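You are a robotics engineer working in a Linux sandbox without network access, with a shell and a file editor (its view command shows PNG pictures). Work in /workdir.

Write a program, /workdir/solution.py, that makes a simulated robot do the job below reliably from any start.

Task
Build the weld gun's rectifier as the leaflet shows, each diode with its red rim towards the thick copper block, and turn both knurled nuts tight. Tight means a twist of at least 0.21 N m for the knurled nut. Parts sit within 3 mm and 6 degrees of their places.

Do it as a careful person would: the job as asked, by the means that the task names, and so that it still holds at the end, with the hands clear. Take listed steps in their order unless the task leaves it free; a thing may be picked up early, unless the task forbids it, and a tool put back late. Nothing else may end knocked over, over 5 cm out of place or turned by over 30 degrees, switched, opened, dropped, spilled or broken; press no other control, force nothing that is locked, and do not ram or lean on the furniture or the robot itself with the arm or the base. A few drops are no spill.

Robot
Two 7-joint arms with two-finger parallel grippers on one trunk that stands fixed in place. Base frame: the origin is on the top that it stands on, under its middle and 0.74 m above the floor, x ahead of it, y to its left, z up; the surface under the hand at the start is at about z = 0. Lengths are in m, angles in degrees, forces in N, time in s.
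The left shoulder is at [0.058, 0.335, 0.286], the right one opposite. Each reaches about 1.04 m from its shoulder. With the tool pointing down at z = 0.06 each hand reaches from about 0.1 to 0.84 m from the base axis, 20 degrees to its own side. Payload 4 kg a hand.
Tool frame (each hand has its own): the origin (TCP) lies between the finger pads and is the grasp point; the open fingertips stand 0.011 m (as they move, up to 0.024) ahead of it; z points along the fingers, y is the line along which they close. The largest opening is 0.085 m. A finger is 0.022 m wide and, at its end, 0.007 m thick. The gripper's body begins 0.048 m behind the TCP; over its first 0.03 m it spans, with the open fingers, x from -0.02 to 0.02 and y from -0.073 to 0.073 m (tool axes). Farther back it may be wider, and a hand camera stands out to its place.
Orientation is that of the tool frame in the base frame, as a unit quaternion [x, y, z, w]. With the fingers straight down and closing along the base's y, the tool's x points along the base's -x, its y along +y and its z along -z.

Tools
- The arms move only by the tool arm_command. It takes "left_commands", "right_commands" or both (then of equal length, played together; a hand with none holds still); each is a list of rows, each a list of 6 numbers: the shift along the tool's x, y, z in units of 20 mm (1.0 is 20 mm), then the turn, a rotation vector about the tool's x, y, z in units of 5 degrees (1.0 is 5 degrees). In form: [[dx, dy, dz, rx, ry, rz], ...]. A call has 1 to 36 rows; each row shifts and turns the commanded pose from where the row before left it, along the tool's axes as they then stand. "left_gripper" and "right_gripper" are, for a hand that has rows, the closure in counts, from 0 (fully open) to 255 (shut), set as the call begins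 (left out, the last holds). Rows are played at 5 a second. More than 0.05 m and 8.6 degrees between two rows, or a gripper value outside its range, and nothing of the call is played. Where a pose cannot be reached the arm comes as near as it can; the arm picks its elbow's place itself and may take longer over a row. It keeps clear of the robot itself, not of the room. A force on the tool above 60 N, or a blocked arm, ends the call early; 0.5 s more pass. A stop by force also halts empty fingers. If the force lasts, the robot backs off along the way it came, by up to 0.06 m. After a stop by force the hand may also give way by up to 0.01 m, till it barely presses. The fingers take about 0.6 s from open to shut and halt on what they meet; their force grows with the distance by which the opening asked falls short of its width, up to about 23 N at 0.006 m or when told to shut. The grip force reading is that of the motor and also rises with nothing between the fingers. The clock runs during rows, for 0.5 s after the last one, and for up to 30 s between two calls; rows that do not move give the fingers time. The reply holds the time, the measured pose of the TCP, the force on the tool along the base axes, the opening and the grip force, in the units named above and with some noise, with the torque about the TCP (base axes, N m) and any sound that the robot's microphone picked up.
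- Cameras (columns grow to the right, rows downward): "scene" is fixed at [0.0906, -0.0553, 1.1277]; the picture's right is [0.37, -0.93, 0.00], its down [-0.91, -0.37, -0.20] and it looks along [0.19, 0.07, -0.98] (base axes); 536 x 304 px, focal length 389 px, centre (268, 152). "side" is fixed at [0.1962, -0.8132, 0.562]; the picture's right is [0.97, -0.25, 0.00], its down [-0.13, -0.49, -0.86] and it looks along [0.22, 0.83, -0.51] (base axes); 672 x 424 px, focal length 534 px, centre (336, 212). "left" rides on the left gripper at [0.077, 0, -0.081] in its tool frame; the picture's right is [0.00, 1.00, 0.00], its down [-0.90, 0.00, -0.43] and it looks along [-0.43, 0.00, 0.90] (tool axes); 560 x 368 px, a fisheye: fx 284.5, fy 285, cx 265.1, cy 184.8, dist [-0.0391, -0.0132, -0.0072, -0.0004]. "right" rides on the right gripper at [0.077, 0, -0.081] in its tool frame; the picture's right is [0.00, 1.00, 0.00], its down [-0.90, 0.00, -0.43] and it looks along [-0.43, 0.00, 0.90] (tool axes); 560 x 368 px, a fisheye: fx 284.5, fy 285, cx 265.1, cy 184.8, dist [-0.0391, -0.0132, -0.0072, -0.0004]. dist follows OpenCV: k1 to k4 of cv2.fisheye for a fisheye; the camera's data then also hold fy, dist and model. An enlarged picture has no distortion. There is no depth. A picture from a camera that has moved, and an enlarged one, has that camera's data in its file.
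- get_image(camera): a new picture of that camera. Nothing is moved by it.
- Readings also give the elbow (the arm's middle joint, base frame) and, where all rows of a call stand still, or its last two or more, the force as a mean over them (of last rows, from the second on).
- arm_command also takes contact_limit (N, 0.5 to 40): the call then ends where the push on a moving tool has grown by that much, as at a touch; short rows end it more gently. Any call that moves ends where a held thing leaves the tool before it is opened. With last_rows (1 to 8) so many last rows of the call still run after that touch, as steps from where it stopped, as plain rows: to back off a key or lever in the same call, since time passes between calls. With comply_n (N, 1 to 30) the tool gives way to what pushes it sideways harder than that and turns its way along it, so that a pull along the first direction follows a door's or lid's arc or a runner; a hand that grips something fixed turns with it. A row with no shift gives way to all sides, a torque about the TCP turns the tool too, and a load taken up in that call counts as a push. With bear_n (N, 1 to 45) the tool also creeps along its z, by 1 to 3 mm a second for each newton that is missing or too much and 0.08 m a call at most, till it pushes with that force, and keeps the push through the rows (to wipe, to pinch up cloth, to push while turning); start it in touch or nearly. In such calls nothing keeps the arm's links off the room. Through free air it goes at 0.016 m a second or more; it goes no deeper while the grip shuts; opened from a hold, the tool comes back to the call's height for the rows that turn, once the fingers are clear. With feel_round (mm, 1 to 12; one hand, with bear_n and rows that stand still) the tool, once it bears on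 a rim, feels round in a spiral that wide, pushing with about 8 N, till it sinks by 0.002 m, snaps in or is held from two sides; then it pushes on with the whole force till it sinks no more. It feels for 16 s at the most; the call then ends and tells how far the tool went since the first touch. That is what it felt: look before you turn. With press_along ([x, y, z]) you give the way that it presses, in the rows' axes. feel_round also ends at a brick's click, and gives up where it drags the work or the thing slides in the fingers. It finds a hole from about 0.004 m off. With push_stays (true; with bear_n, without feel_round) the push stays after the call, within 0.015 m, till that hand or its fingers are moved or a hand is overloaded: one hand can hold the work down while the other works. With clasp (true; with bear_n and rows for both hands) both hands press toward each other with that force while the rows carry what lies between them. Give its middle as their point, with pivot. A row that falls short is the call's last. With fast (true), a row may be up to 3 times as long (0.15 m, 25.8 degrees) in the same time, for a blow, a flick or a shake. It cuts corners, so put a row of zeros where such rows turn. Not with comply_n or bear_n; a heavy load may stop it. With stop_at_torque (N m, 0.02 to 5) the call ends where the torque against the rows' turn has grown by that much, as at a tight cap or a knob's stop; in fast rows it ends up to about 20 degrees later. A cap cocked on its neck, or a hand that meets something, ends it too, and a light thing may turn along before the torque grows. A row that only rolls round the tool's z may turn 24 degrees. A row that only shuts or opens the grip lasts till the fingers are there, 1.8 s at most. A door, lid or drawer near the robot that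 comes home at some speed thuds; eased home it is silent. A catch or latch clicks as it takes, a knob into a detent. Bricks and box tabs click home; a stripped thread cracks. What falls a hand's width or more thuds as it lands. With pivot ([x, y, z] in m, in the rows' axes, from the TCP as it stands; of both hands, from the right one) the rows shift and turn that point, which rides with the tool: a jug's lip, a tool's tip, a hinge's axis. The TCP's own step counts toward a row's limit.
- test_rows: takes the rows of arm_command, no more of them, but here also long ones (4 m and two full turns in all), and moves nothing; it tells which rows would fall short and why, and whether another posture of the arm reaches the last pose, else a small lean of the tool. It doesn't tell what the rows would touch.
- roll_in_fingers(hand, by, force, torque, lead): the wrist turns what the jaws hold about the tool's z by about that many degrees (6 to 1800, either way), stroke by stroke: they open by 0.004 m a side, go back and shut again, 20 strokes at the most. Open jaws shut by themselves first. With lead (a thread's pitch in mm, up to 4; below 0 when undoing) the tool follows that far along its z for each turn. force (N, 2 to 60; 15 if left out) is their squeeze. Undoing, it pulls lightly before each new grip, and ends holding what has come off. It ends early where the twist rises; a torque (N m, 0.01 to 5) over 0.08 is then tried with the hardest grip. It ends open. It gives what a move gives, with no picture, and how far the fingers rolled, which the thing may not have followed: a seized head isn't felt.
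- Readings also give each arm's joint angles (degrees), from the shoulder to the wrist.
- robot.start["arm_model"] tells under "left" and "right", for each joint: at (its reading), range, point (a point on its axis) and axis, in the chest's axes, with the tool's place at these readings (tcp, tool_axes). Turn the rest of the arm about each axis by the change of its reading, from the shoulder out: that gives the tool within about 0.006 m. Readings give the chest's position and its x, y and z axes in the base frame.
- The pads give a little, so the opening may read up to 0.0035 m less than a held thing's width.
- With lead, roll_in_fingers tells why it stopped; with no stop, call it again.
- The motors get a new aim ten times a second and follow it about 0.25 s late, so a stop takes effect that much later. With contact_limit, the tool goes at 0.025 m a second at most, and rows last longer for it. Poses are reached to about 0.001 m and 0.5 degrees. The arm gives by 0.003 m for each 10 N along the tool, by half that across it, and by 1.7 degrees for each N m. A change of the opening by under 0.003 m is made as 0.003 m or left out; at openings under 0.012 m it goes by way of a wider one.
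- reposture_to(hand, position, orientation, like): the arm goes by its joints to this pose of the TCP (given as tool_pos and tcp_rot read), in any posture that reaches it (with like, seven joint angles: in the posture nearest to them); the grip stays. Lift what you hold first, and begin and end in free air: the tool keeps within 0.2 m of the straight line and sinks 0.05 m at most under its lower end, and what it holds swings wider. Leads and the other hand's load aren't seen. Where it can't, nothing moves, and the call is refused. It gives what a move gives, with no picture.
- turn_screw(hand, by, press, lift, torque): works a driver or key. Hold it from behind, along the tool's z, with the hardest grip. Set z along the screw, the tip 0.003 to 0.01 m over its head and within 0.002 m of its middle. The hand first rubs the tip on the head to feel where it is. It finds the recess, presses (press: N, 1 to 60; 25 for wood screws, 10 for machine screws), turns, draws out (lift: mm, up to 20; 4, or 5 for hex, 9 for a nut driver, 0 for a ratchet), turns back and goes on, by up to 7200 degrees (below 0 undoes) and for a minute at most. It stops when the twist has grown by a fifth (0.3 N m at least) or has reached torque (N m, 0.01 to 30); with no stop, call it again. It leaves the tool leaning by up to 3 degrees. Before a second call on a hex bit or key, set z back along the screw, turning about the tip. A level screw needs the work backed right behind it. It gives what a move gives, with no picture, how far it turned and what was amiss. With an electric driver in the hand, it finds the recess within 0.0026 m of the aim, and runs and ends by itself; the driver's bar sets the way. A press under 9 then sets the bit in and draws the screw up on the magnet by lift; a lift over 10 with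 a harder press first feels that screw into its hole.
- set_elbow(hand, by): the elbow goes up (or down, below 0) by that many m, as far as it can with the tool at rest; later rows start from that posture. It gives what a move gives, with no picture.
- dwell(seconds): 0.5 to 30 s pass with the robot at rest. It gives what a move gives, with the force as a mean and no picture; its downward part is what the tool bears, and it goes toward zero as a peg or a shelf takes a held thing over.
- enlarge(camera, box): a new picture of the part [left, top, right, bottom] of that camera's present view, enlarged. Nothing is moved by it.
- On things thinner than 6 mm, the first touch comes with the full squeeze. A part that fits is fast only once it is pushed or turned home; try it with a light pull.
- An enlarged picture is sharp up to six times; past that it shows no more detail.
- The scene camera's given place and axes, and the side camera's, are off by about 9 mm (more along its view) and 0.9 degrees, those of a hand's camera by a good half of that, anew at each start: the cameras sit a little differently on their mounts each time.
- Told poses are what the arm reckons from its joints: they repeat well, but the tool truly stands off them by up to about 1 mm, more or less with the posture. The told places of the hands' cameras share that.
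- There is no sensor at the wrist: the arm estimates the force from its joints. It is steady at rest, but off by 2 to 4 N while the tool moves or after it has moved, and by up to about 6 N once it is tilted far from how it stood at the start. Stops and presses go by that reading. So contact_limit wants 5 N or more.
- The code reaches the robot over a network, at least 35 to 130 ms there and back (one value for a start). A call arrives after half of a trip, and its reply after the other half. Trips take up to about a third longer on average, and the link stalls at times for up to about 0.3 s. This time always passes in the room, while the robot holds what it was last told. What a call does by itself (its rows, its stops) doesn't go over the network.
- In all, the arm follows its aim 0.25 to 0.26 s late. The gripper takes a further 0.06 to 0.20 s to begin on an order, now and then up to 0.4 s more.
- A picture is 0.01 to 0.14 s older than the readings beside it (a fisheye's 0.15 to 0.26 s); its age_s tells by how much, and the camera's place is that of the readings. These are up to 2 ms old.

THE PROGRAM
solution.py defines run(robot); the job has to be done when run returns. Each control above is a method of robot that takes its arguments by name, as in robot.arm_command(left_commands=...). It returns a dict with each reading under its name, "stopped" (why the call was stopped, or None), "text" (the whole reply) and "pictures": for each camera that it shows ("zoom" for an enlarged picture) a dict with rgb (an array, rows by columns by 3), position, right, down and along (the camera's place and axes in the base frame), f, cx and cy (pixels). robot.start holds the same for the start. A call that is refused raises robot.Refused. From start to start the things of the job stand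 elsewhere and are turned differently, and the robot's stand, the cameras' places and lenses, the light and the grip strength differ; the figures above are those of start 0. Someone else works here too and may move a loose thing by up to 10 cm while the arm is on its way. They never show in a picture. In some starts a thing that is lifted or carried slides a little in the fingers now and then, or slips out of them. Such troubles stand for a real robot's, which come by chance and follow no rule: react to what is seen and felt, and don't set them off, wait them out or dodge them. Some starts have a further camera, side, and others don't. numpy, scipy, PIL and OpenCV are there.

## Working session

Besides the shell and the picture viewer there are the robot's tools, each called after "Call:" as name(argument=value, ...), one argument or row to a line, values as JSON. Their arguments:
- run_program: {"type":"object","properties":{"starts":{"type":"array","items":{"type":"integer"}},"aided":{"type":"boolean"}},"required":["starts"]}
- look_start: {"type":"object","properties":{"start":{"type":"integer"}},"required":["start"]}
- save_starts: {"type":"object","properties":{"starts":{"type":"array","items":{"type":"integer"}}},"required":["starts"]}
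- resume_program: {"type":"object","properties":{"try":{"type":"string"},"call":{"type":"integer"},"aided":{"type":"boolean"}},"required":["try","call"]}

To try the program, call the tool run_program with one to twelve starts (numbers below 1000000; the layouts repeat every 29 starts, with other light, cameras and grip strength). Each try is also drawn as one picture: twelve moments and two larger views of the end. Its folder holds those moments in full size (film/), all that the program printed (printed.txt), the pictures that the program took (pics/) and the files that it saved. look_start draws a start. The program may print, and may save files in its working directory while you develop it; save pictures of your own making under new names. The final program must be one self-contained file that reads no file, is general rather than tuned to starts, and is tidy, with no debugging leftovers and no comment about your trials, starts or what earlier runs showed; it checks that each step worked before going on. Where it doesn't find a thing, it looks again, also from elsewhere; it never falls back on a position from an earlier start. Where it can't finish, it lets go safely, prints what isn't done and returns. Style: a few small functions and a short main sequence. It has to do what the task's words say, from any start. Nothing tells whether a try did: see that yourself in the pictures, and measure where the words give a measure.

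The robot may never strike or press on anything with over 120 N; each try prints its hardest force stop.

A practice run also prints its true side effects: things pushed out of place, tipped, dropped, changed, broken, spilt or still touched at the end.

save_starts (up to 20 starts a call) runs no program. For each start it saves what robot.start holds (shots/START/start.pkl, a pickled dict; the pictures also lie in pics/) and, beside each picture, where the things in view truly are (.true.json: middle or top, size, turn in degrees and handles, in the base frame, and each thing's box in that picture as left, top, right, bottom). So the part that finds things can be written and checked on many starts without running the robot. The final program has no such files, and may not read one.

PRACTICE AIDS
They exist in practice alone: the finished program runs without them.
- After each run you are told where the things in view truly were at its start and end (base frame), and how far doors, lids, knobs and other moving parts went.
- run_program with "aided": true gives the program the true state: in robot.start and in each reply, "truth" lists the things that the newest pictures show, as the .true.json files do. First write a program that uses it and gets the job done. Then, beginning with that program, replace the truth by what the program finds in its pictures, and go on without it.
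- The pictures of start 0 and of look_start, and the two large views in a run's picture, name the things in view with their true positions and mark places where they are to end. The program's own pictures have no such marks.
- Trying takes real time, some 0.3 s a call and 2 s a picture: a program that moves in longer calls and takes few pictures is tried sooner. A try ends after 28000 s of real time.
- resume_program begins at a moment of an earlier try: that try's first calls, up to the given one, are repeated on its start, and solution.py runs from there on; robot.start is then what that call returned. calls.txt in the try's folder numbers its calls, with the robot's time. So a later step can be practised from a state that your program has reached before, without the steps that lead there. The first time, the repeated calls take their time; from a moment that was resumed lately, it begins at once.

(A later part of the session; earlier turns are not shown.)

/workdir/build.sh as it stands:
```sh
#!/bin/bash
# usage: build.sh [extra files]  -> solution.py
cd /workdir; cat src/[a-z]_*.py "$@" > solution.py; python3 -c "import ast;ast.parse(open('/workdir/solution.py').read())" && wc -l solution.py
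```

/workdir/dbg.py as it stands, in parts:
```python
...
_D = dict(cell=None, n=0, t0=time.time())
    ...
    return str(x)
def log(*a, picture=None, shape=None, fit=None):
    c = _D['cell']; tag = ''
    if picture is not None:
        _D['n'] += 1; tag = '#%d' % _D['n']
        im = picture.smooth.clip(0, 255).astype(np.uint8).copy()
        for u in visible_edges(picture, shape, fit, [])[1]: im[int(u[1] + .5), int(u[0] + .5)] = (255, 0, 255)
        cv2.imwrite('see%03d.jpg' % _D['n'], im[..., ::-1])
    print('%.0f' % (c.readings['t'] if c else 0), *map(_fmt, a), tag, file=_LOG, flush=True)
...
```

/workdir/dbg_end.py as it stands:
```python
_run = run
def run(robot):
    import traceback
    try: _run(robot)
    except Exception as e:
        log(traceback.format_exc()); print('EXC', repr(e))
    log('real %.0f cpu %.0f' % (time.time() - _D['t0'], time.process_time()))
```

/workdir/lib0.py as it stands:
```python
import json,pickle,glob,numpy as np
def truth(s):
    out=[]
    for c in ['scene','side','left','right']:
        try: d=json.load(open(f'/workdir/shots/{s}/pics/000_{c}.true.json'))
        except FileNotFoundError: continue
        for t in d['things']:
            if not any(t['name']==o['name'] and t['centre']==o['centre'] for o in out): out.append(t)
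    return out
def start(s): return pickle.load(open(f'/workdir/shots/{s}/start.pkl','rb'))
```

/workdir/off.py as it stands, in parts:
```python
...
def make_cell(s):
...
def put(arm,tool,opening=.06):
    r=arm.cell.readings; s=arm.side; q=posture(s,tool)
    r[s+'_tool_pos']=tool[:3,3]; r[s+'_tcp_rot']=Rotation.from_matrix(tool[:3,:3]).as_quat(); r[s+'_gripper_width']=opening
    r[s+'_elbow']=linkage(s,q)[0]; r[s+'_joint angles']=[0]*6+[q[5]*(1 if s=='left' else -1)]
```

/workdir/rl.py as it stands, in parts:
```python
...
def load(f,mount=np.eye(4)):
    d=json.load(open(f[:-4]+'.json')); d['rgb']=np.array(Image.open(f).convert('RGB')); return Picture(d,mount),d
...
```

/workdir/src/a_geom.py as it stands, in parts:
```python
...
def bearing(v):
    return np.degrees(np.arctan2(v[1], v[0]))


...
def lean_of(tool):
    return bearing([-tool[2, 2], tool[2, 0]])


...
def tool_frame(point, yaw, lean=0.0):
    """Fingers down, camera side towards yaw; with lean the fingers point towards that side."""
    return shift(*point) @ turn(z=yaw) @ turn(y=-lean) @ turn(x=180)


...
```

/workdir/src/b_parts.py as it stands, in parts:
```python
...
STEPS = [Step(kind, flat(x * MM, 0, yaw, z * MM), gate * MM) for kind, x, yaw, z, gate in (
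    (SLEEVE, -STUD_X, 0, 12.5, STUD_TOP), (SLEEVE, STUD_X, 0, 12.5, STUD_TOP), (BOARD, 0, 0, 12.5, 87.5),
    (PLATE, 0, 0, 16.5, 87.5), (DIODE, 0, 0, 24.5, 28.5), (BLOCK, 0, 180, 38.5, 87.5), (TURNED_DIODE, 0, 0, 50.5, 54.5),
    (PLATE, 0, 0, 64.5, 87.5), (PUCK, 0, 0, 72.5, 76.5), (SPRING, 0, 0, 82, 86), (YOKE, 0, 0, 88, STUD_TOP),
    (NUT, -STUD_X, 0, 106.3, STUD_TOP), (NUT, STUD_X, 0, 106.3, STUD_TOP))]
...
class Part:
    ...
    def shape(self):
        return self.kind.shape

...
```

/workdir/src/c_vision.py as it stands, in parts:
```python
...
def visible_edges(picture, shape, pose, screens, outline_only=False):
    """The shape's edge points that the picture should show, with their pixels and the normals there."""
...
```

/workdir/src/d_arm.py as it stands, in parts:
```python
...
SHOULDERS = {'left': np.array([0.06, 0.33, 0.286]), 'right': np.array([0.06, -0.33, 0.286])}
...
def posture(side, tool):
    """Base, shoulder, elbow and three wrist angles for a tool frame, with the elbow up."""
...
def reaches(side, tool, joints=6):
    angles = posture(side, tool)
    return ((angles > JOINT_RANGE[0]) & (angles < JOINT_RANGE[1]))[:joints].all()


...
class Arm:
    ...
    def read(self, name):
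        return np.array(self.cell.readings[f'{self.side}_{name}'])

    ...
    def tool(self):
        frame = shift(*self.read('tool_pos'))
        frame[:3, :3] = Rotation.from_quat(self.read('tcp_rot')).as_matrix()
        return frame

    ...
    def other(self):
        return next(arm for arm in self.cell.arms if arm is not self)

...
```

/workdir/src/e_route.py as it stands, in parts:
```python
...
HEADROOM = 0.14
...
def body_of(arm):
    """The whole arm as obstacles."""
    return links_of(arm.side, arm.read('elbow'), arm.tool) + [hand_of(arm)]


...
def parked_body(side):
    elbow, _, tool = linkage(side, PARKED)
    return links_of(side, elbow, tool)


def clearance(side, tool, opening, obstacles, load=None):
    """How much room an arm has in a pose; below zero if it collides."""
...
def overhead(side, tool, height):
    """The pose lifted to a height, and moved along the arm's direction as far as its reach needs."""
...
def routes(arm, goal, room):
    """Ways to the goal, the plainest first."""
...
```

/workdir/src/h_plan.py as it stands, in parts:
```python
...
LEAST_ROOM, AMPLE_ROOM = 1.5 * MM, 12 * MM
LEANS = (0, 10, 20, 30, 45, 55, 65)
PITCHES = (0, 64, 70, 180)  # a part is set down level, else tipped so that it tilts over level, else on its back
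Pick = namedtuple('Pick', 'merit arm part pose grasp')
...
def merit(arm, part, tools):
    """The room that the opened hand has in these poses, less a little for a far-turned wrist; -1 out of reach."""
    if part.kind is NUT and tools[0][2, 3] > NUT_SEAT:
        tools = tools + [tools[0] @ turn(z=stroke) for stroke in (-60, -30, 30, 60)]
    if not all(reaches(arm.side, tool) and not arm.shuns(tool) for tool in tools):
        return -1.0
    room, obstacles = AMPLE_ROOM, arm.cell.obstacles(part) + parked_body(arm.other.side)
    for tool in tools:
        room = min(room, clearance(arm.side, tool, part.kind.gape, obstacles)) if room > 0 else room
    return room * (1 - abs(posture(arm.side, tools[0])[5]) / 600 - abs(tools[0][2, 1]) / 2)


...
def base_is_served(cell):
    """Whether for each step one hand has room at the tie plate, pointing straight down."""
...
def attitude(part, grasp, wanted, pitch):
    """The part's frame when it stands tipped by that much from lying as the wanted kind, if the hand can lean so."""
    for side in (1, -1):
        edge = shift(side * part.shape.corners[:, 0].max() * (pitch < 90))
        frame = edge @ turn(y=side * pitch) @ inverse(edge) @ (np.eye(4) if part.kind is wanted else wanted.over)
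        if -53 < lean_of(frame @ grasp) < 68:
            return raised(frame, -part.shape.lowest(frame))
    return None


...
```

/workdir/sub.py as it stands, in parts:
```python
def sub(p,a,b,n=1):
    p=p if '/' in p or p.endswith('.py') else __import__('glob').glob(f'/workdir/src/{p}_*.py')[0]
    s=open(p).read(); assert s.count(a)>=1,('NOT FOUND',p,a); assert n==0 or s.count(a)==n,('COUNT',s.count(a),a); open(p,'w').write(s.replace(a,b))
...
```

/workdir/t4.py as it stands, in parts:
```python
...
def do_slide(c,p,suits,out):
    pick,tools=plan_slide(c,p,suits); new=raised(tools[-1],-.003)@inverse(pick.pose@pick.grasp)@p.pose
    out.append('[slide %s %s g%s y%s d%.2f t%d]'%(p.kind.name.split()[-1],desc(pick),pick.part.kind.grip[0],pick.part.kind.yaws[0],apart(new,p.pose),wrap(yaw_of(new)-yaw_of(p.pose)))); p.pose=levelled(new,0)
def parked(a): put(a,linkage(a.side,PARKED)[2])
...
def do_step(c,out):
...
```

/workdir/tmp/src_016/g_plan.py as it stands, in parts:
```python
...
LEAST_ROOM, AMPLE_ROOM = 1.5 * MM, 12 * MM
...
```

```bash
cd /workdir && cat src/i_handle.py; cat off.py t4.py sub.py
```

```text
# ---------------------------------------------------------------- picking up and putting down

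def lose(cell, part):
    """Notes that the part is no longer where it was thought to be."""
    cell.parts.remove(part)
    cell.lost_at = part.pose
    for arm in cell.arms:
        if arm.load is part:
            arm.load, cell.lost_at = None, arm.tool @ arm.hold


def check_hold(arm):
    """Measures how the load sits in the fingers."""
    part = arm.load
    if not arm.gripping:
        raise Trouble(f'the {part.kind.name} is not in the fingers')
    part.pose = arm.tool @ arm.hold
    pose, score, _ = examine(arm, part, 6 * MM, IN_HAND)
    if score < 0.5:
        pose, score, _ = examine(arm, part, 15 * MM, IN_HAND, pitches=range(-42, 43, 12))
    if score < 0.35:
        raise Trouble(f'the {part.kind.name} has shifted in the fingers')
    arm.hold = inverse(arm.tool) @ pose


def grip(arm, part, grasp):
    """Feels its way from just above onto the part and shuts the fingers; around a thin part they skim the bench."""
    kind, goal = part.kind, part.pose @ grasp
    arm.settle(goal @ shift(z=-0.025), within=0.6 * MM)
    arm.feel(goal, 3 * MM)
    if np.linalg.norm((arm.tool - goal)[:3, 3]) > 2.5 * MM:
        raise Trouble(f'something is in the way of the {kind.name}')
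    if kind.tips < 0 and moved(part.pose, np.multiply(kind.grip, MM))[2] < 5 * MM:
        touched = arm.feel(raised(goal, -0.01))
        log(' touch', touched, arm.tool, arm.read('wrist_force'))
        arm.slide(arm.tool @ shift(z=0.8 * (fingertips(arm.opening) - fingertips(kind.width * MM))))
    arm.jaws(0)
    hold = inverse(arm.tool) @ part.pose
    arm.load, arm.hold = part, shift(y=inverse(grasp)[1, 3] - hold[1, 3]) @ hold
    log(' grip', arm.side[0], kind.name, arm.opening * 1000, arm.tool, arm.read('wrist_force'))
    if not arm.gripping:
        raise Trouble(f'the fingers did not close on the {kind.name}')


def take(pick):
    """Goes to the part, looking at it on the way in, and grips it."""
    _, arm, part, part.pose, grasp = pick
    approach = part.pose @ grasp @ shift(z=-0.08)
    arm.jaws(part.kind.gape)
    travel(arm, approach)
    try:
        for span in (15 * MM, 4 * MM):
            if not locate(arm, part, span):
                lose(arm.cell, part)
                raise Trouble(f'the {part.kind.name} is not where it was')
            arm.slide(part.pose @ grasp @ shift(z=-0.04), 0.01)
        grip(arm, part, grasp)
    except Trouble:
        arm.shun(approach)
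        raise


def pick_up(pick):
    arm, lift = pick.arm, lift_of(pick.arm.cell, pick.part)
    take(pick)
    if arm.slide(raised(arm.tool, lift), 0.008):
        raise Trouble(f'the {pick.part.kind.name} did not come up')
    check_hold(arm)


def lower(arm, pose):
    """Lowers the load, the last millimetres slowly, till it touches."""
    tool = pose @ inverse(arm.hold)
    if arm.tool[2, 3] - tool[2, 3] < 8 * MM or not arm.feel(raised(tool, 5 * MM), 4 * MM):
        arm.feel(raised(tool, -4 * MM))
    log(' low', arm.side[0], arm.tool @ arm.hold, arm.read('wrist_force'))


def let_go(arm):
    """Opens the fingers and draws the hand back."""
    part, arm.load = arm.load, None
    part.pose = arm.tool @ arm.hold
    arm.jaws(part.kind.gape)
    arm.slide(arm.tool @ shift(z=-0.06), 0.012)


def put_aside(arm):
    """Puts the load down on a free spot, turned as far towards the way it is wanted as the hand can lean."""
    part = arm.load
    for pitch in PITCHES:
        if found := resting_place(arm, part, inverse(arm.hold), pitch):
            spot, pose = found
            log('ASIDE', pitch, spot, pose @ inverse(arm.hold))
            travel(arm, raised(pose, CARRY_HEIGHTS[0]) @ inverse(arm.hold))
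            lower(arm, pose)
            if not arm.gripping:
                raise Trouble(f'the {part.kind.name} is not in the fingers')
            let_go(arm)
            part.kind = part.kind if pitch == 180 else arm.cell.step.kind
            part.lay(pose if pitch == 180 else spot)
            return
    raise Trouble(f'there is no room to put the {part.kind.name} down')


def slide_part(cell, part, suits):
    """Slides a part along the bench to where suits() holds; there it has to be looked for anew."""
    pick, tools = plan_slide(cell, part, suits)
    arm, kind = pick.arm, part.kind
    log('SLIDE', kind.name, arm.side, pick.pose @ pick.grasp, tools[-1], pick.part.kind.grip, pick.part.kind.yaws)
    part.kind = pick.part.kind
    try:
        take(pick._replace(part=part))
        arm.follow(line(arm.tool, raised(arm.tool, 3 * MM)) + tools[1:], contact_limit=20)
        arm.feel(raised(arm.tool, -3 * MM))
        let_go(arm)
    finally:
        part.kind = kind
    lose(cell, part)


# ---------------------------------------------------------------- building the stack

NEAR = (1.5, 1.5, 1, 0, 0, 0.5)
SEARCH = [(0, 0), (0, 0), (1, 0), (-1, 0), (0, 1), (0, -1), (1, 1), (-1, -1), (1, -1), (-1, 1)]
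ON_A_PIN = (DIODE, TURNED_DIODE, PUCK, SPRING)


def line_up(arm, step):
    """Brings the load just above its guide. Returns its place, in the tie plate's frame."""
    def above(height):
        return raised(base.pose @ place, height - place[2, 3]) @ inverse(arm.hold)

    cell, base = arm.cell, arm.cell.base
    place = inverse(base.pose) @ best_place(arm, arm.load, inverse(arm.hold), cell.place_of(step))[1]
    travel(arm, above(OVER_STUDS))
    check_hold(arm)
    if not locate(arm, base, 12 * MM):
        raise Trouble('the tie plate is not where it was')
    if step.kind in ON_A_PIN:
        locate(arm, cell.stack[-1], 2 * MM, NEAR)
        place[:2, 3] = (inverse(base.pose) @ cell.stack[-1].pose)[:2, 3]
    arm.settle(above(OVER_STUDS), within=0.7 * MM)
    if arm.feel(above(step.gate + 5 * MM), 3 * MM):
        raise Trouble(f'the {step.kind.name} caught on a stud')
    return place


def hangs_level(arm):
    check_hold(arm)
    return tilt_of(arm.tool @ arm.hold) < 3.5


def seat(arm, step):
    """Lowers the load over its guide; where it catches, it lifts it and tries close by."""
    base, place = arm.cell.base, line_up(arm, step)
    depth = step.gate - place[2, 3]
    for dx, dy in SEARCH:
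        check_hold(arm)
        locate(arm, base, 2 * MM, NEAR)
        pose = base.pose @ place @ shift(dx * MM, dy * MM)
        arm.settle(raised(pose, depth + 4 * MM) @ inverse(arm.hold))
        if not arm.feel(raised(pose, depth - 6 * MM) @ inverse(arm.hold)) and hangs_level(arm):
            lower(arm, pose)
        level = hangs_level(arm)
        left = (arm.tool @ arm.hold)[2, 3] - pose[2, 3]
        log(' seat', step.kind.name, level, left * 1000, arm.tool @ arm.hold, arm.read('wrist_force'))
        if level and -3 * MM < left < min(0.45 * depth, 2 * MM + (2 - min(step.kind.tips, 1)) * MM):
            return
        arm.slide(raised(arm.tool, depth + 6 * MM - left), 6 * MM)
    raise Trouble(f'the {step.kind.name} does not go down to its place')


def is_in_place(cell, step, pose):
    """Whether a part in this pose fills the step. A nut may be anywhere on its thread."""
    off, period = inverse(cell.place_of(step)) @ pose, step.kind.period
    if step.kind is NUT:
        off[2, 3] -= np.clip(off[2, 3], NUT_SEAT - step.place[2, 3], 0)
    askew = abs((yaw_of(off) + period / 2) % period - period / 2) if period else 0
    return np.linalg.norm(off[:3, 3]) < 3 * MM and max(tilt_of(off), askew) < 4


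def sits(arm, part, step):
    """Looks whether the part lies at the step's place."""
    pose, score, _ = examine(arm, part, 3 * MM, (2, 2, 1, 1.5, 1.5, 2))
    part.pose = levelled(pose, pose[2, 3] if part.kind is NUT else step.place[2, 3])
    return score > 0.4 and is_in_place(arm.cell, step, pose)


def turn_nut(arm):
    """Turns the nut between the fingers until it is tight."""
    for _ in range(6):
        stopped = arm.cell.call('roll_in_fingers', hand=arm.side, by=600, torque=TIGHT, lead=PITCH)
        log('ROLL', stopped, arm.cell.readings.get('fingers rolled'), arm.tool, arm.read('joint angles'))
        if 'torque' in str(stopped):
            return
    raise Trouble('a nut does not get tight')


def leave(arm, step):
    """Lets the load go at its place and looks whether it sits."""
    part = arm.load
    let_go(arm)
    arm.slide(raised(arm.tool, max(0.0, 0.15 - arm.tool[2, 3])))
    part.pose = levelled(part.pose, NUT_SEAT if part.kind is NUT else step.place[2, 3])
    if not sits(arm, part, step):
        lose(arm.cell, part)
        raise Trouble(f'the {part.kind.name} does not sit in its place')
    part.step = step


def deliver(arm):
    """Builds the load in if it is held well for that, else puts it down for a better grip."""
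    cell, part, grasp = arm.cell, arm.load, inverse(arm.hold)
    step, leeway = cell.step, 3 if part.kind is NUT else 12
    if (cell.in_doubt or part.kind is not step.kind or abs(lean_of(grasp)) > part.kind.lean + leeway
            or best_place(arm, part, grasp, cell.place_of(step))[0] < LEAST_ROOM):
        put_aside(arm)
        return
    seat(arm, step)
    if part.kind is NUT:
        turn_nut(arm)
    leave(arm, step)


def tighten(cell, nut):
    """Tries a nut once more, now that both are on, and looks whether it is down on the yoke."""
    pick = choose_pick(cell, [nut], lambda _, grasp: abs(lean_of(grasp)) < NUT.lean, lambda _: AMPLE_ROOM)
    if pick is None:
        cell.shunned = []
        raise Trouble('a nut cannot be reached')
    take(pick)
    turn_nut(pick.arm)
    leave(pick.arm, nut.step)
    nut.tight = nut.pose[2, 3] < NUT_SEAT + 2.5 * MM


def fetch(cell):
    """Picks up a part for the step, a fallen one first, or else makes that possible."""
    parts = [part for part in cell.parts if part.counts_as(cell.step.kind) and not part.step]
    parts = [part for part in parts if part.fallen] or parts
    if not parts:
        raise Trouble(f'the {cell.step.kind.name} was not found')
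    if not cell.stack and not base_is_served(cell):
        slide_part(cell, cell.base, lambda: base_is_served(cell))
    elif pick := direct_pick(cell, parts) or relay_pick(cell, parts):
        log('PICK', pick.part.kind.name, pick.arm.side, pick.pose @ pick.grasp, 'lean %.0f' % lean_of(pick.grasp), pick.merit)
        pick_up(pick)
    elif cell.shunned:
        cell.shunned = []
    else:
        slide_part(cell, parts[0], lambda: relay_pick(cell, parts[:1]))


# ---------------------------------------------------------------- after a mishap

def get_clear(arm):
    """Notes a lost load, and takes the hand out of the way."""
    if arm.load and not arm.gripping:
        gape = arm.load.kind.gape
        lose(arm.cell, arm.load)
        arm.jaws(gape)
    if arm.load:
        arm.load.pose = arm.tool @ arm.hold
        arm.slide(raised(arm.tool, max(0.0, lift_of(arm.cell, arm.load))), 0.008)
    elif arm.tool[2, 3] < 0.15:
        arm.slide(arm.tool @ shift(z=-0.04), 0.012)
        arm.slide(raised(arm.tool, max(0.0, 0.15 - arm.tool[2, 3])))


def view_base(cell):
    """Measures the tie plate from above. Returns the arm that did."""
    for arm in by_nearness(cell, cell.base.pose):
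        for view in views_of(arm, raised(cell.base.pose, 0.07)[:3, 3]):
            with suppress(Trouble):
                travel(arm, view)
                if locate(arm, cell.base, 12 * MM) or locate(arm, cell.base, 110 * MM):
                    return arm
    raise Trouble('the tie plate is not where it was')


def check_stack(cell):
    """A part may have fallen into its place, or have knocked the topmost one off its pin."""
    arm, step = view_base(cell), cell.step
    for part in cell.parts:
        if step and not part.step and part.kind is step.kind and is_in_place(cell, step, part.pose):
            part.step = step
    for top in cell.stack[-1:]:
        covered = any(gap(top.shape, raised(top.pose, up), [(part.shape, part.pose)]) < 0
                      for part in cell.parts if not part.step and part.kind is not BASE for up in (0.01, 0.03, 0.05, 0.07))
        if top.kind in ON_A_PIN and not covered and not sits(arm, top, top.step):
            lose(cell, top)
            raise Trouble(f'the {top.kind.name} has left its place')
    cell.in_doubt = False


# ---------------------------------------------------------------- the job

def prepare(cell):
    for arm in cell.arms:
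        arm.slide(overhead(arm.side, arm.tool, 0.36))
    find_leaflet(cell)
    for arm in cell.arms[::-1]:
        calibrate(arm)
    cell.parts, cell.stands = [], []
    survey(cell)


def advance(cell):
    """Does the next thing that the job needs."""
    holder = next((arm for arm in cell.arms if arm.load), None)
    if holder:
        deliver(holder)
        return
    survey(cell, [BASE])
    if missing(cell, [BASE]):
        raise Trouble('the tie plate was not found')
    if cell.step and missing(cell, [cell.step.kind]):
        search(cell, cell.step.kind)
    if cell.in_doubt:
        check_stack(cell)
    if cell.step:
        fetch(cell)
    else:
        tighten(cell, next(nut for nut in cell.stack[-2:] if not nut.tight))


def progress(cell):
    return len(cell.stack) + sum(part.tight for part in cell.parts)


def reach_stage(cell, stage):
    """Works on, getting over mishaps, until the job has come that far."""
    cell.shunned, reason = [], 'the work makes no headway'
    for _ in range(PATIENCE):
        try:
            if progress(cell) >= stage:
                return
            advance(cell)
        except Trouble as trouble:
            log('TROUBLE', trouble)
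            cell.in_doubt, reason = True, trouble
            for arm in cell.arms:
                get_clear(arm)
    raise Trouble(reason)


def withdraw(cell):
    """Puts down what is still held and takes both hands away."""
    for arm in cell.arms:
        with suppress(Trouble):
            if arm.load and arm.gripping:
                put_aside(arm)
        with suppress(Trouble):
            if arm.load:
                arm.feel(raised(arm.tool, -arm.tool[2, 3]), 4 * MM)
                let_go(arm)
            park(arm)


PATIENCE = 30


def run(robot):
    cell = Cell(robot)
    try:
        prepare(cell)
        for stage in range(1, len(STEPS) + NUT.count + 1):
            reach_stage(cell, stage)
    except Trouble as trouble:
        left = [step.kind.name for step in STEPS if all(part.step is not step for part in cell.parts)]
        print(f'Not done: {", ".join([*left, "tightening both nuts"])}; {trouble}.')
    withdraw(cell)
# offline cell built from the true layout
import glob
for f in sorted(glob.glob('/workdir/src/[a-z]_*.py')): exec(compile(open(f).read(),f,'exec'))
from lib0 import truth, start
np.set_printoptions(precision=3,suppress=True,linewidth=200)
def log(*a,**k): pass
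NAME={'tie plate':BASE,'insulating sleeve':SLEEVE,'insulating board':BOARD,'thin copper plate':PLATE,'welding diode':DIODE,'thick copper block':BLOCK,'thrust puck':PUCK,'disc spring':SPRING,'steel yoke':YOKE,'knurled nut':NUT}
class R: pass
def all_truth(s):
    T=truth(s)
    if s+29<=48:
        for t in truth(s+29):
            if not any(t['name']==o['name'] and np.linalg.norm(np.subtract(t['centre'],o['centre']))<.01 for o in T): T.append(t)
    return T
def make_cell(s):
    r=R(); r.start=start(s); cell=Cell(r); T=all_truth(s)
    t=[t for t in T if t['name']=='leaflet'][0]; pose=flat(*t['centre'][:2],t['yaw']+90)@shift(-.097)
    cell.fixed+=[(LEAFLET,pose@LEAFLET_UPRIGHT),(WALL,flat(*moved(pose,[.1,0,0])[:2],90*round(yaw_of(pose)/90)))]
    for t in T:
        k=NAME.get(t['name'])
        if k:
            h,st=STANDS.get(k,(0,None)); p=flat(*t['centre'][:2],t['yaw']+180*(k is BLOCK),h*MM)@shift(*-k.shape.middle[:2])
            cell.parts.append(Part(k,p))
            if st: cell.stands.append((st,raised(p,-h*MM)))
    return cell
def put(arm,tool,opening=.06):
    r=arm.cell.readings; s=arm.side; q=posture(s,tool)
    r[s+'_tool_pos']=tool[:3,3]; r[s+'_tcp_rot']=Rotation.from_matrix(tool[:3,:3]).as_quat(); r[s+'_gripper_width']=opening
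    r[s+'_elbow']=linkage(s,q)[0]; r[s+'_joint angles']=[0]*6+[q[5]*(1 if s=='left' else -1)]
exec(open('/workdir/off.py').read())
import time,sys
def desc(pick):
    lean=round(lean_of(pick.grasp))
    return pick.arm.side[0]+(str(lean) if lean else '')+('!%d'%(pick.merit*1000) if pick.merit<.005 else '')
def do_slide(c,p,suits,out):
    pick,tools=plan_slide(c,p,suits); new=raised(tools[-1],-.003)@inverse(pick.pose@pick.grasp)@p.pose
    out.append('[slide %s %s g%s y%s d%.2f t%d]'%(p.kind.name.split()[-1],desc(pick),pick.part.kind.grip[0],pick.part.kind.yaws[0],apart(new,p.pose),wrap(yaw_of(new)-yaw_of(p.pose)))); p.pose=levelled(new,0)
def parked(a): put(a,linkage(a.side,PARKED)[2])
def route(a,goal,out,tag):
    t=time.time(); fr=best_route(a,goal); ST['t'].append(time.time()-t)
    if fr is None: out.append('NOWAY-'+tag); put(a,goal,a.opening); return
    if a.load:
        low=np.array([a.load.shape.lowest(f@a.hold) for f in fr])
        over=np.array([gap(a.load.shape,raised(f@a.hold,-l),a.cell.obstacles())<0 for f,l in zip(fr,low)])
        ST['rows'].append(len(fr)); ST['high'].append((low>.04).sum()); ST['over'].append((over&(low<=.04)).sum())
        if low.max()>.135 : out.append('HIGH-'+tag)
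    put(a,goal,a.opening)
ST=dict(t=[],rows=[],high=[],over=[])
def do_pick(pick,out):
    a,p=pick.arm,pick.part; parked(a.other); put(a,a.tool,p.kind.gape); tool=pick.pose@pick.grasp
    route(a,tool@shift(z=-.08),out,'pick'); put(a,raised(tool,lift_of(a.cell,p)),p.kind.width*MM); a.load=p; a.hold=inverse(pick.grasp); p.pose=a.tool@a.hold
def do_step(c,out):
    step=c.step
    for k in range(5):
        parts=[p for p in c.parts if p.counts_as(step.kind) and not p.step]; parts=[p for p in parts if p.fallen] or parts
        d=direct_pick(c,parts); pick=d or relay_pick(c,parts)
        if not pick:
            do_slide(c,parts[0],lambda:relay_pick(c,parts[:1]),out); continue
        p,a=pick.part,pick.arm; do_pick(pick,out)
        if d:
            out.append(desc(pick)); m,pose=best_place(a,p,pick.grasp,c.place_of(step))
            route(a,raised(pose,OVER_STUDS-pose[2,3])@pick.grasp,out,'place'); a.load=None; p.pose=pose; p.step=step; put(a,raised(pose@pick.grasp,.12)); return
        for pitch in PITCHES:
            if found:=resting_place(a,p,pick.grasp,pitch):
                spot,pose=found; route(a,raised(pose,.03)@pick.grasp,out,'aside'); a.load=None
                p.kind=p.kind if pitch==180 else step.kind; p.lay(pose if pitch==180 else spot); put(a,pose@pick.grasp@shift(z=-.06),p.kind.gape)
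                out.append('*%s/%d(%.2f,%.2f)'%(desc(pick),pitch,*spot[:2,3])); break
        else: raise Trouble('no spot '+p.kind.name)
    raise Trouble('no headway '+step.kind.name)
if __name__=='__main__':
  for s in map(int,sys.argv[1:]) if len(sys.argv)>1 else range(29):
    c=make_cell(s); t0=time.time(); out=[]
    for a in c.arms: parked(a)
    try:
      if not base_is_served(c): do_slide(c,c.base,lambda:base_is_served(c),out)
      while c.step: do_step(c,out)
    except Trouble as e: out.append('TROUBLE '+str(e))
    print(s,' '.join(out),'%.0fs'%(time.time()-t0),flush=True)
  print({k:(np.mean(v).round(2),np.max(v).round(2)) for k,v in ST.items()})
def sub(p,a,b,n=1):
    p=p if '/' in p or p.endswith('.py') else __import__('glob').glob(f'/workdir/src/{p}_*.py')[0]
    s=open(p).read(); assert s.count(a)>=1,('NOT FOUND',p,a); assert n==0 or s.count(a)==n,('COUNT',s.count(a),a); open(p,'w').write(s.replace(a,b))
def cut(p,a,b,new):
    p=p if '/' in p or p.endswith('.py') else __import__('glob').glob(f'/workdir/src/{p}_*.py')[0]
    s=open(p).read(); i=s.index(a); j=s.index(b,i+1) if b else len(s); open(p,'w').write(s[:i]+new+s[j:])
```

```bash
cd /workdir && cat > tmp/x4.py <<'E'
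exec(open('/workdir/off.py').read())
for p in ([.3,.2],[.45,.2],[.6,.2],[.4,-.05],[.7,.0]):
  for lean in (65,-50):
    print(p,lean)
    for yaw in range(-180,180,30):
        t=tool_frame([*p,.012],bearing(np.array([*p,0])-SHOULDERS['left'])+yaw,lean)
        print('   ',yaw,posture('left',t).round().astype(int),reaches('left',t))
E
python3 tmp/x4.py | head -80; cat tmp/x2.py
```

```text
[0.3, 0.2] 65
    -180 [-28  72  79   0  94 180] False
    -150 [-13  71  83 -13  90 174] False
    -120 [  2  68  96 -27  80 172] False
    -90 [ 17  66 113 -44  66 179] False
    -60 [  33   69  133  -70   55 -157] True
    -30 [  49   89  153 -106   64 -110] False
    0 [ 152  142  165 -180   62    0] False
    30 [-106   89  153  106   64  110] False
    60 [-90  69 133  70  55 157] True
    90 [ -74   66  113   44   66 -179] False
    120 [ -59   68   96   27   80 -172] False
    150 [ -44   71   83   13   90 -174] False
[0.3, 0.2] -50
    -180 [ -28  154  180    0  156 -180] False
    -150 [-89  80 162 127  72 -68] False
    -120 [-82  58 141  84  45 -24] True
    -90 [-69  55 122  47  52   3] True
    -60 [-56  57 106  27  64  10] True
    -30 [-42  60  96  13  73   7] True
    0 [-28  61  92   0  77   0] True
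    30 [-15  60  96 -13  73  -7] True
    60 [ -1  57 106 -27  64 -10] True
    90 [ 13  55 122 -47  52  -3] True
    120 [ 25  58 141 -84  45  24] True
    150 [  32   80  162 -127   72   68] False
[0.45, 0.2] 65
    -180 [ -18   88   33    0  125 -180] False
    -150 [ -6  84  43 -18 116 164] False
    -120 [  5  76  66 -33  97 158] False
    -90 [ 16  69  92 -50  77 163] False
    -60 [  23   66  118  -80   64 -176] False
    -30 [  21   75  142 -121   81 -145] False
    0 [ -18   93  154 -180  132 -180] False
    30 [-58  75 142 121  81 145] False
    60 [-60  66 118  80  64 176] False
    90 [ -53   69   92   50   77 -163] False
    120 [ -42   76   66   33   97 -158] False
    150 [ -31   84   43   18  116 -164] False
[0.45, 0.2] -50
    -180 [ -18   69  155 -180   94    0] False
    -150 [-48  60 144 133  64 -23] False
    -120 [-53  55 123  83  50   3] True
    -90 [-48  59 100  48  63  21] True
    -60 [-40  65  79  29  81  22] True
    -30 [-29  71  62  15  95  14] True
    0 [-18  73  56   0 101   0] True
    30 [ -8  71  62 -15  95 -14] True
    60 [  3  65  79 -29  81 -22] True
    90 [ 12  59 100 -48  63 -21] True
    120 [ 17  55 123 -83  50  -3] True
    150 [  12   60  144 -133   64   23] False
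[0.6, 0.2] 65
    -180 [ -14  100    0    0  145 -180] False
    -150 [ -4 100   0 -29 140 148] False
    -120 [  6 101   0 -47 126 127] False
    -90 [ 13  78  60 -54  88 143] True
    -60 [ 17  68  95 -82  66 162] False
    -30 [  11   66  121 -128   70 -173] False
    0 [ -14   69  133 -180   87  180] False
    30 [-38  66 121 128  70 173] False
    60 [ -44   68   95   82   66 -162] False
    90 [ -40   78   60   54   88 -143] True
    120 [ -33  101    0   47  126 -127] False
    150 [ -23  100    0   29  140 -148] False
[0.6, 0.2] -50
    -180 [-14  56 130 180  55   0] False
    -150 [-32  55 120 128  47   4] True
    -120 [-39  59  98  76  52  29] True
    -90 [-37  68  69  47  74  40] True
    -60 [-30  83  31  33 104  40] True
    -30 [-22  96   0  21 130  28] False
    0 [-14  95   0   0 135   0] False
    30 [ -5  96   0 -21 130 -28] False
    60 [  3  83  31 -33 104 -40] True
    90 [ 10  68  69 -47  74 -40] True
    120 [ 12  59  98 -76  52 -29] True
    150 [   5   55  120 -128   47   -4] True
[0.4, -0.05] 65
    -180 [ -48  100    0    0  145 -180] False
__name__='x'
exec(open('/workdir/t4.py').read())
p=Part(DIODE,flat(.4,0))
for lean in (55,60,65,68,70,-45,-48,-50):
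    g,=grasps(p,lean); h=hand_shape(62)
    out=[]
    for pitch in (55,60,64,70):
        for side in (1,-1):
            edge=shift(side*.024); f=edge@turn(y=side*pitch)@inverse(edge)@DIODE.over; f=raised(f,-p.shape.lowest(f)); l=lean_of(f@g)
            if abs(l)<80: out.append('p%d l%.0f low %.1f'%(pitch,l,h.lowest(f@g)*1000))
    print(lean,g[:3,3]*1000,'low %.1f'%(h.lowest(g)*1000),'cam %.1f'%(moved(g,h.hulls[2])[:,2].min()*1000),'back %.1f'%(moved(g,h.hulls[4])[:,2].min()*1000),out)
for s in (0,5):
    c=make_cell(s)
    for a in c.arms: parked(a)
    for st in STEPS[:6]:
        p=[p for p in c.parts if p.kind is st.kind and not p.step][0]; p.step=st; p.pose=c.place_of(st)
    for p in [p for p in c.parts if p.kind is DIODE and not p.step]:
        for a in c.arms:
            g,=grasps(p,65)
            print(s,p.pose[:2,3],a.side,[ (round(merit(a,p,[q@g,raised(q@g,.03),q@g@shift(z=-.08)])*1000) if reaches(a.side,q@g) else None) for q in alike(DIODE,p.pose)])
```

```bash
cd /workdir && python3 - <<'E'
from sub import *
sub('dbg.py',"def log(*a, picture=None, shape=None, fit=None):\n    c = _D['cell']; tag = ''\n","""def log(*a, picture=None, shape=None, fit=None, inspected=None):
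    c = _D['cell']; tag = ''
    if inspected is not None:
        _D['n'] += 1; tag = '#%d' % _D['n']
        pics, kind, point, pose = inspected; ims = []
        for p in pics:
            im = p.smooth.clip(0, 255).astype(np.uint8).copy()
            if pose is not None:
                for u in visible_edges(p, kind.shape, pose, [])[1]: im[int(u[1] + .5), int(u[0] + .5)] = (255, 0, 255)
            ims.append(cv2.resize(im, None, fx=400 / im.shape[0], fy=400 / im.shape[0], interpolation=cv2.INTER_AREA)[:399])
        if ims: cv2.imwrite('see%03d.jpg' % _D['n'], np.hstack(ims)[..., ::-1])
        plain = lambda shapes: [((s.planes, s.hulls, s.edges), f) for s, f in shapes]
        pickle.dump(dict(pics=[dict(vars(p), smooth=p.smooth.astype(np.float16), screens=plain(p.screens)) for p in pics], kind=kind.name, point=point, pose=pose,
                         parts=[(p.kind.name, p.pose, STEPS.index(p.step) if False else next((i for i, s in enumerate(STEPS) if s is p.step), None)) for p in c.parts],
                         fixed=plain(c.fixed)), open('insp%03d.pkl' % _D['n'], 'wb'))
""")
E
sed -i 's/for lean in (55,60,65,68,70,-45,-48,-50)/for lean in (60,64,66,68,-45,-47,-48,-50)/' tmp/x2.py; python3 tmp/x2.py 2>&1 | head -8
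```

```text
60 [-7.829  0.    21.978] low 3.5 cam 119.1 back 16.7 ['p55 l-65 low -35.8', 'p60 l-60 low -23.4', 'p64 l-56 low -13.4', 'p70 l-50 low 1.7']
64 [-7.463  0.    21.05 ] low 3.3 cam 115.4 back 8.9 ['p55 l-61 low -27.4', 'p60 l-56 low -14.9', 'p64 l-52 low -4.7', 'p70 l-46 low 6.5']
66 [-7.25   0.    20.551] low 3.2 cam 113.4 back 5.0 ['p55 l-59 low -23.2', 'p60 l-54 low -10.5', 'p64 l-50 low -0.3', 'p70 l-44 low 6.3']
68 [-6.892  0.    20.029] low 1.1 cam 111.2 back 1.1 ['p55 l-57 low -18.9', 'p60 l-52 low -6.2', 'p64 l-48 low 4.0', 'p70 l-42 low 6.0']
-45 [ 7.003  0.    24.559] low 4.1 cam 10.4 back 108.7 ['p60 l75 low -9.5', 'p64 l71 low -1.2', 'p70 l65 low 7.7']
-47 [ 7.16   0.    24.301] low 4.0 cam 5.7 back 107.2 ['p55 l78 low -16.4', 'p60 l73 low -6.0', 'p64 l69 low 2.5', 'p70 l63 low 7.6']
-48 [ 7.413  0.    24.161] low 3.4 cam 3.4 back 106.5 ['p55 l77 low -14.5', 'p60 l72 low -4.0', 'p64 l68 low 4.5', 'p70 l62 low 7.6']
-50 [ 7.467  0.    23.863] low -1.3 cam -1.3 back 104.8 ['p55 l75 low -11.1', 'p60 l70 low -0.5', 'p64 l66 low 6.3', 'p70 l60 low 7.4']
```

```bash
cd /workdir && python3 - <<'E'
from sub import *
sub('h',"LEANS = (0, 10, 20, 30, 45, 55, 65)","LEANS = (0, 10, 20, 30, 47, 55, 66)")
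sub('h',"PITCHES = (0, 64, 70, 180)","PITCHES = (0, 65, 70, 180)")
sub('h',"if -53 < lean_of(frame @ grasp) < 68:","if -51 < lean_of(frame @ grasp) < 70:")
E
(python3 t4.py $(seq 0 2 28) > tmp/t4a.txt 2>&1 &) ; (python3 t4.py $(seq 1 2 27) > tmp/t4b.txt 2>&1 &) ; ./build.sh dbg.py dbg_end.py; sleep 240; cat tmp/t4a.txt tmp/t4b.txt
```

```text
1865 solution.py
0 r r r r r r *r-47!1/65(0.40,0.04) r l l r r r l 30s
2 r r r r r l HIGH-aside *l-47/65(0.28,0.16) l l r r r r l 36s
4 r r r r!2 r r *r-47/65(0.40,0.00) r *r20/0(0.40,0.08) l l l r r r 35s
6 r-10 r l *r/0(0.40,0.08) l l r *r-47/65(0.36,0.12) r *r10/0(0.40,0.08) r HIGH-place l r r r HIGH-place l 32s
8 r r10 l l l l HIGH-aside *l-47/65(0.20,-0.08) l [slide plate r!4 g30 y0 d0.04 t0] r r r r l NOWAY-pick r!3 NOWAY-place 37s
10 r r r r r *l20/0(0.40,0.00) r *r-47/65(0.40,0.00) r r r l10 r *r10/0(0.40,0.00) r *l30/0(0.40,0.00) l 34s
1 r r r r r [slide block r30!3 g47 y0 d0.04 t0] r *r-47/65(0.44,0.04) r *r20/0(0.36,0.08) l l r r r l 38s
3 r r r l r l *l-47/65(0.40,0.00) l r10 l r l l r 32s
5 r r r r r r *l-47/65(0.28,-0.08) NOWAY-pick l l l r r l l 36s
7 r r r r r r *r-47/65(0.60,0.00) r l *r20/0(0.40,0.00) r l10 *r47/0(0.40,0.00) r r *r30/0(0.40,0.00) l 48s
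9 [slide plate l g42 y90 d0.04 t-25] l-10 l-10 l l-10 l *r-20/0(0.40,0.00) l *l-47/65(0.40,0.00) l *r/0(0.40,0.00) l l l r-10 HIGH-place l r HIGH-place 38s
11 l r r r r r!4 HIGH-aside *r-47/65(0.24,0.00) r r l l l l r 28s
```

```bash
cd /workdir && cat > tmp/x5.py <<'E'
__name__='x'
exec(open('/workdir/t4.py').read())
import sys
_route=route
def route(a,goal,out,tag):
    n=len(out); t0=a.tool.copy(); op=a.opening
    _route(a,goal,out,tag)
    if len(out)>n:
        t1=a.tool; put(a,t0,op)
        obstacles = a.cell.obstacles() + body_of(a.other); load = a.load and (a.load.shape, a.hold)
        room=lambda tool: clearance(a.side, tool, a.opening, obstacles, load)
        print(out[-1],a.side,'from',t0[:3,3],posture(a.side,t0).round(),'room',room(t0),'to',goal[:3,3],posture(a.side,goal).round(),room(goal),reaches(a.side,goal))
        for fr in routes(a,goal,room):
            rs=[room(f) for f in fr]; i=np.argmin(rs); print('   ',len(fr),i,round(min(rs),4),fr[i][:3,3],posture(a.side,fr[i]).round())
        put(a,t1,op)
for s in map(int,sys.argv[1:]):
    c=make_cell(s); out=[]
    for a in c.arms: parked(a)
    if not base_is_served(c): do_slide(c,c.base,lambda:base_is_served(c),out)
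    while c.step: do_step(c,out)
    print(s,out)
E
sleep 200; cat tmp/t4a.txt tmp/t4b.txt | sort -n | tail -n +13; python3 tmp/x5.py 5 8
```

```text
12 r r r r r r HIGH-aside *r-47/65(0.32,-0.04) r r10 r r l l l 39s
13 [slide plate l g42 y90 d0.04 t0] l l l l l l *l-47/65(0.40,0.00) l l l l l *r/0(0.40,0.00) l *l10/0(0.40,0.00) l 36s
14 l l10 *r20/0(0.40,0.00) r l l r *r-47/65(0.40,0.00) r [slide plate l55 g-30 y15 d0.04 t24] *l47/0(0.40,0.00) r r r r r r 38s
15 l r r l l r *r-47/65(0.44,0.00) r r-10 r!4 r l l l 31s
16 r r r r r r *r-47/65(0.44,0.00) r *l/0(0.44,0.12) r r r r r *l/0(0.40,0.00) r 35s
17 l l l r r l *l-47/65(0.44,0.00) l [slide plate l!3 g30 y0 d0.04 t0] l l l l10 r l 34s
18 r r r r r l *l-47/65(0.32,-0.04) NOWAY-pick l *r20/0(0.28,0.00) l l r l l l 35s
19 r r r r r r *r-47/65(0.36,0.08) l l l-10 l l10 l l 33s
20 r r l r r r HIGH-aside *r-47/65(0.20,0.08) l *l-20!1/0(0.28,0.04) l l l l l l 35s
21 r r r r r r *r-47/65(0.40,0.00) r l-10 l HIGH-place r r r *l/0(0.40,0.00) r 37s
22 r r r r r r HIGH-aside *r-47/65(0.40,0.00) r r r l10 [slide yoke r45 g47 y-15 d0.04 t-25] *r-47/0(0.40,0.00) r r *r30/0(0.40,0.00) r 36s
23 r r r l l l *l-47/65(0.40,0.00) l *r-20!4/0(0.32,-0.04) r r!4 r l r r 50s
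NOWAY-pick left from [ 0.233 -0.107  0.046] [ -97.   72.   72.   47.   92. -152.] room 0.0038424344727067614 to [ 0.28  -0.08   0.107] [-62.  34.  99.  -0.  46.  -2.] 0.024291683649614197 True
    24 6 -0.0139 [ 0.248 -0.084  0.149] [ -92.   55.   78.   41.   92. -124.]
    30 10 -0.0099 [ 0.253 -0.079  0.215] [ -90.   47.   77.   39.   95. -111.]
    34 12 -0.0079 [ 0.256 -0.08   0.284] [ -90.   42.   73.   40.  102. -105.]
    38 1 -0.0002 [ 0.234 -0.103  0.106] [ -97.   65.   75.   48.   94. -149.]
    26 1 -0.0028 [ 0.233 -0.107  0.106] [ -97.   65.   74.   48.   94. -149.]
    26 1 -0.0028 [ 0.233 -0.107  0.106] [ -97.   65.   74.   48.   94. -149.]
    26 1 -0.0028 [ 0.233 -0.107  0.106] [ -97.   65.   74.   48.   94. -149.]
    26 1 -0.0028 [ 0.233 -0.107  0.106] [ -97.   65.   74.   48.   94. -149.]
    26 1 -0.0028 [ 0.233 -0.107  0.106] [ -97.   65.   74.   48.   94. -149.]
    31 7 -0.0028 [ 0.268 -0.153  0.165] [ -95.   54.   79.   53.   85. -137.]
    31 11 -0.0328 [0.187 0.004 0.165] [-107.   30.  122.   52.   62. -151.]
    32 1 -0.0032 [ 0.233 -0.107  0.1  ] [ -97.   66.   74.   48.   94. -149.]
    32 1 -0.0032 [ 0.233 -0.107  0.1  ] [ -97.   66.   74.   48.   94. -149.]
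    32 1 -0.0032 [ 0.233 -0.107  0.1  ] [ -97.   66.   74.   48.   94. -149.]
    32 1 -0.0032 [ 0.233 -0.107  0.1  ] [ -97.   66.   74.   48.   94. -149.]
    32 1 -0.0032 [ 0.233 -0.107  0.1  ] [ -97.   66.   74.   48.   94. -149.]
    37 1 -0.0032 [ 0.233 -0.107  0.1  ] [ -97.   66.   74.   48.   94. -149.]
    37 14 -0.0136 [0.187 0.004 0.235] [-107.   21.  118.   48.   71. -139.]
5 ['r', 'r', 'r', 'r', 'r', 'r', '*l-47/65(0.28,-0.08)', 'NOWAY-pick', 'l', 'l', 'l', 'r', 'r', 'l', 'l']
HIGH-aside left from [0.115 0.516 0.054] [ 74.  49. 112.  -0.  66.  -0.] room 0.0165490331901638 to [ 0.2   -0.081  0.054] [ -32.   66.  139. -115.   77. -155.] 0.027493126191700475 True
    36 31 0.0101 [ 0.213 -0.09   0.153] [ -32.   45.  140. -109.   70. -174.]
    40 35 0.0093 [ 0.204 -0.085  0.164] [ -32.   43.  142. -109.   70. -175.]
    44 0 0.0091 [0.115 0.516 0.084] [ 74.  45. 112.  -0.  70.  -0.]
NOWAY-pick right from [ 0.658 -0.33   0.724] [ 0.  8. 50.  0. 60. -0.] room 0.05 to [0.137 0.239 0.108] [82. 46. 74. -0. 59.  9.] 0.0037446231223333404 True
    31 27 -0.0033 [0.137 0.239 0.165] [82. 43. 70. -0. 67.  9.]
    33 26 -0.013 [0.137 0.239 0.235] [82. 39. 63.  0. 78.  9.]
    34 25 -0.0222 [0.137 0.239 0.305] [82. 38. 52.  0. 90.  9.]
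    35 24 -0.0314 [0.137 0.239 0.375] [ 82.  40.  37.  -0. 104.   9.]
    52 49 -0.0033 [0.137 0.239 0.165] [82. 43. 70. -0. 67.  9.]
    53 50 -0.0033 [0.137 0.239 0.165] [82. 43. 70. -0. 67.  9.]
    53 50 -0.0033 [0.137 0.239 0.165] [82. 43. 70. -0. 67.  9.]
    54 51 -0.0033 [0.137 0.239 0.165] [82. 43. 70. -0. 67.  9.]
    54 51 -0.0033 [0.137 0.239 0.165] [82. 43. 70. -0. 67.  9.]
    58 55 -0.0033 [0.137 0.239 0.165] [82. 43. 70. -0. 67.  9.]
    58 55 -0.0033 [0.137 0.239 0.165] [82. 43. 70. -0. 67.  9.]
    53 47 -0.013 [0.137 0.239 0.235] [82. 39. 63. -0. 78.  9.]
    54 48 -0.013 [0.137 0.239 0.235] [82. 39. 63. -0. 78.  9.]
    54 48 -0.013 [0.137 0.239 0.235] [82. 39. 63. -0. 78.  9.]
    55 49 -0.013 [0.137 0.239 0.235] [82. 39. 63. -0. 78.  9.]
    55 49 -0.013 [0.137 0.239 0.235] [82. 39. 63. -0. 78.  9.]
    59 53 -0.013 [0.137 0.239 0.235] [82. 39. 63. -0. 78.  9.]
    59 53 -0.013 [0.137 0.239 0.235] [82. 39. 63. -0. 78.  9.]
NOWAY-place right from [0.137 0.239 0.058] [82. 50. 77. -0. 53.  9.] room 0.004071871822564153 to [0.355 0.159 0.153] [59. 43. 72. -0. 65. -0.] 0.009793253223456637 True
    26 4 -0.0016 [0.137 0.239 0.153] [82. 43. 71. -0. 65.  9.]
    27 4 -0.0016 [0.137 0.239 0.153] [82. 43. 71. -0. 65.  9.]
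    32 4 -0.0016 [0.137 0.239 0.153] [82. 43. 71. -0. 65.  9.]
    32 4 -0.0016 [0.137 0.239 0.153] [82. 43. 71. -0. 65.  9.]
    27 4 -0.0016 [0.137 0.239 0.153] [82. 43. 71. -0. 65.  9.]
    41 4 -0.0016 [0.137 0.239 0.153] [82. 43. 71. -0. 65.  9.]
    41 5 -0.0022 [0.151 0.252 0.153] [81. 45. 67. -0. 68.  9.]
    12 3 -0.0037 [0.137 0.239 0.168] [82. 42. 70. -0. 68.  9.]
    17 6 -0.0134 [0.137 0.239 0.238] [82. 39. 63. -0. 78.  9.]
    22 8 -0.0225 [0.137 0.239 0.308] [82. 38. 52. -0. 90.  9.]
    26 10 -0.0317 [0.137 0.239 0.378] [ 82.  40.  36.  -0. 104.   9.]
    18 3 -0.0037 [0.137 0.239 0.168] [82. 42. 70. -0. 68.  9.]
    20 3 -0.0037 [0.137 0.239 0.168] [82. 42. 70. -0. 68.  9.]
    20 3 -0.0037 [0.137 0.239 0.168] [82. 42. 70. -0. 68.  9.]
    25 3 -0.0037 [0.137 0.239 0.168] [82. 42. 70. -0. 68.  9.]
    25 3 -0.0037 [0.137 0.239 0.168] [82. 42. 70. -0. 68.  9.]
    33 3 -0.0037 [0.137 0.239 0.168] [82. 42. 70. -0. 68.  9.]
    23 6 -0.0134 [0.137 0.239 0.238] [82. 39. 63. -0. 78.  9.]
    25 6 -0.0134 [0.137 0.239 0.238] [82. 39. 63. -0. 78.  9.]
    25 6 -0.0134 [0.137 0.239 0.238] [82. 39. 63. -0. 78.  9.]
    30 6 -0.0134 [0.137 0.239 0.238] [82. 39. 63. -0. 78.  9.]
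    30 6 -0.0134 [0.137 0.239 0.238] [82. 39. 63. -0. 78.  9.]
    38 6 -0.0134 [0.137 0.239 0.238] [82. 39. 63. -0. 78.  9.]
8 ['r', 'r10', 'l', 'l', 'l', 'l', 'HIGH-aside', '*l-47/65(0.20,-0.08)', 'l', '[slide plate r!4 g30 y0 d0.04 t0]', 'r', 'r', 'r', 'r', 'l', 'NOWAY-pick', 'r!3', 'NOWAY-place']
```

```bash
cd /workdir && cat tmp/t4a.txt tmp/t4b.txt | sort -n | tail -n 5; tail -n1 tmp/t4a.txt; python3 - <<'E'
from sub import *
sub('h',"""    room, obstacles = AMPLE_ROOM, arm.cell.obstacles(part) + parked_body(arm.other.side)
    for tool in tools:
        room = min(room, clearance(arm.side, tool, part.kind.gape, obstacles)) if room > 0 else room
""","""    room, obstacles = AMPLE_ROOM, arm.cell.obstacles(part) + parked_body(arm.other.side)
    for tool in [*tools, overhead(arm.side, tools[0], HEADROOM + 0.03)]:
        room = -1.0 if tool is None or room < 0 else min(room, clearance(arm.side, tool, part.kind.gape, obstacles))
""")
E
python3 tmp/x5.py 5 8 | cut -c1-250| grep -v '^    '; ./build.sh dbg.py dbg_end.py
```

```text
24 r r r r l l HIGH-aside *l-47/65(0.40,0.08) l r r r NOWAY-pick l l l 38s
25 l-10 l-10 l l l l-10 NOWAY-pick *l-47/65(0.40,0.00) l *r10!2/0(0.32,0.20) l l l l l l 57s
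26 r r l l l l HIGH-aside *l-47/65(0.32,0.00) l l!4 r r r!2 l l 46s
27 [slide plate r g42 y90 d0.07 t0] r r r r r r *r-47/65(0.56,-0.04) r r r l10 *r55/0(0.40,0.00) r *l20/0(0.40,0.00) r *r30/0(0.40,0.00) r 68s
28 [slide plate r g42 y90 d0.04 t0] r r r r r *r30/0(0.32,-0.08) r HIGH-aside *r-47/65(0.56,-0.04) r r r *l10/0(0.40,0.00) r [slide yoke l45!4 g0 y30 d0.04 t25] *l47/0(0.40,0.00) r r r 61s
{'t': (np.float64(0.63), np.float64(5.51)), 'rows': (np.float64(23.96), np.int64(61)), 'high': (np.float64(12.93), np.int64(47)), 'over': (np.float64(1.57), np.int64(27))}
5 ['r', 'r', 'r', 'r', 'r', 'r', '*l-47/65(0.24,-0.08)', 'l', 'l', 'l', 'r', 'r', 'l', 'l']
HIGH-aside left from [0.115 0.516 0.054] [ 74.  49. 112.  -0.  66.  -0.] room 0.0165490331901638 to [ 0.199 -0.08   0.054] [-49.  76.  57. -33. 107. 154.] 0.02491587565288521 True
8 ['r', 'r10', 'l', 'l', 'l', 'l', 'HIGH-aside', '*l-47/65(0.20,-0.08)', 'l', '[slide plate r!4 g30 y0 d0.04 t0]', 'r', 'r', 'r', 'r', 'l', '*r-10/0(0.28,0.04)', 'l']
1865 solution.py
```

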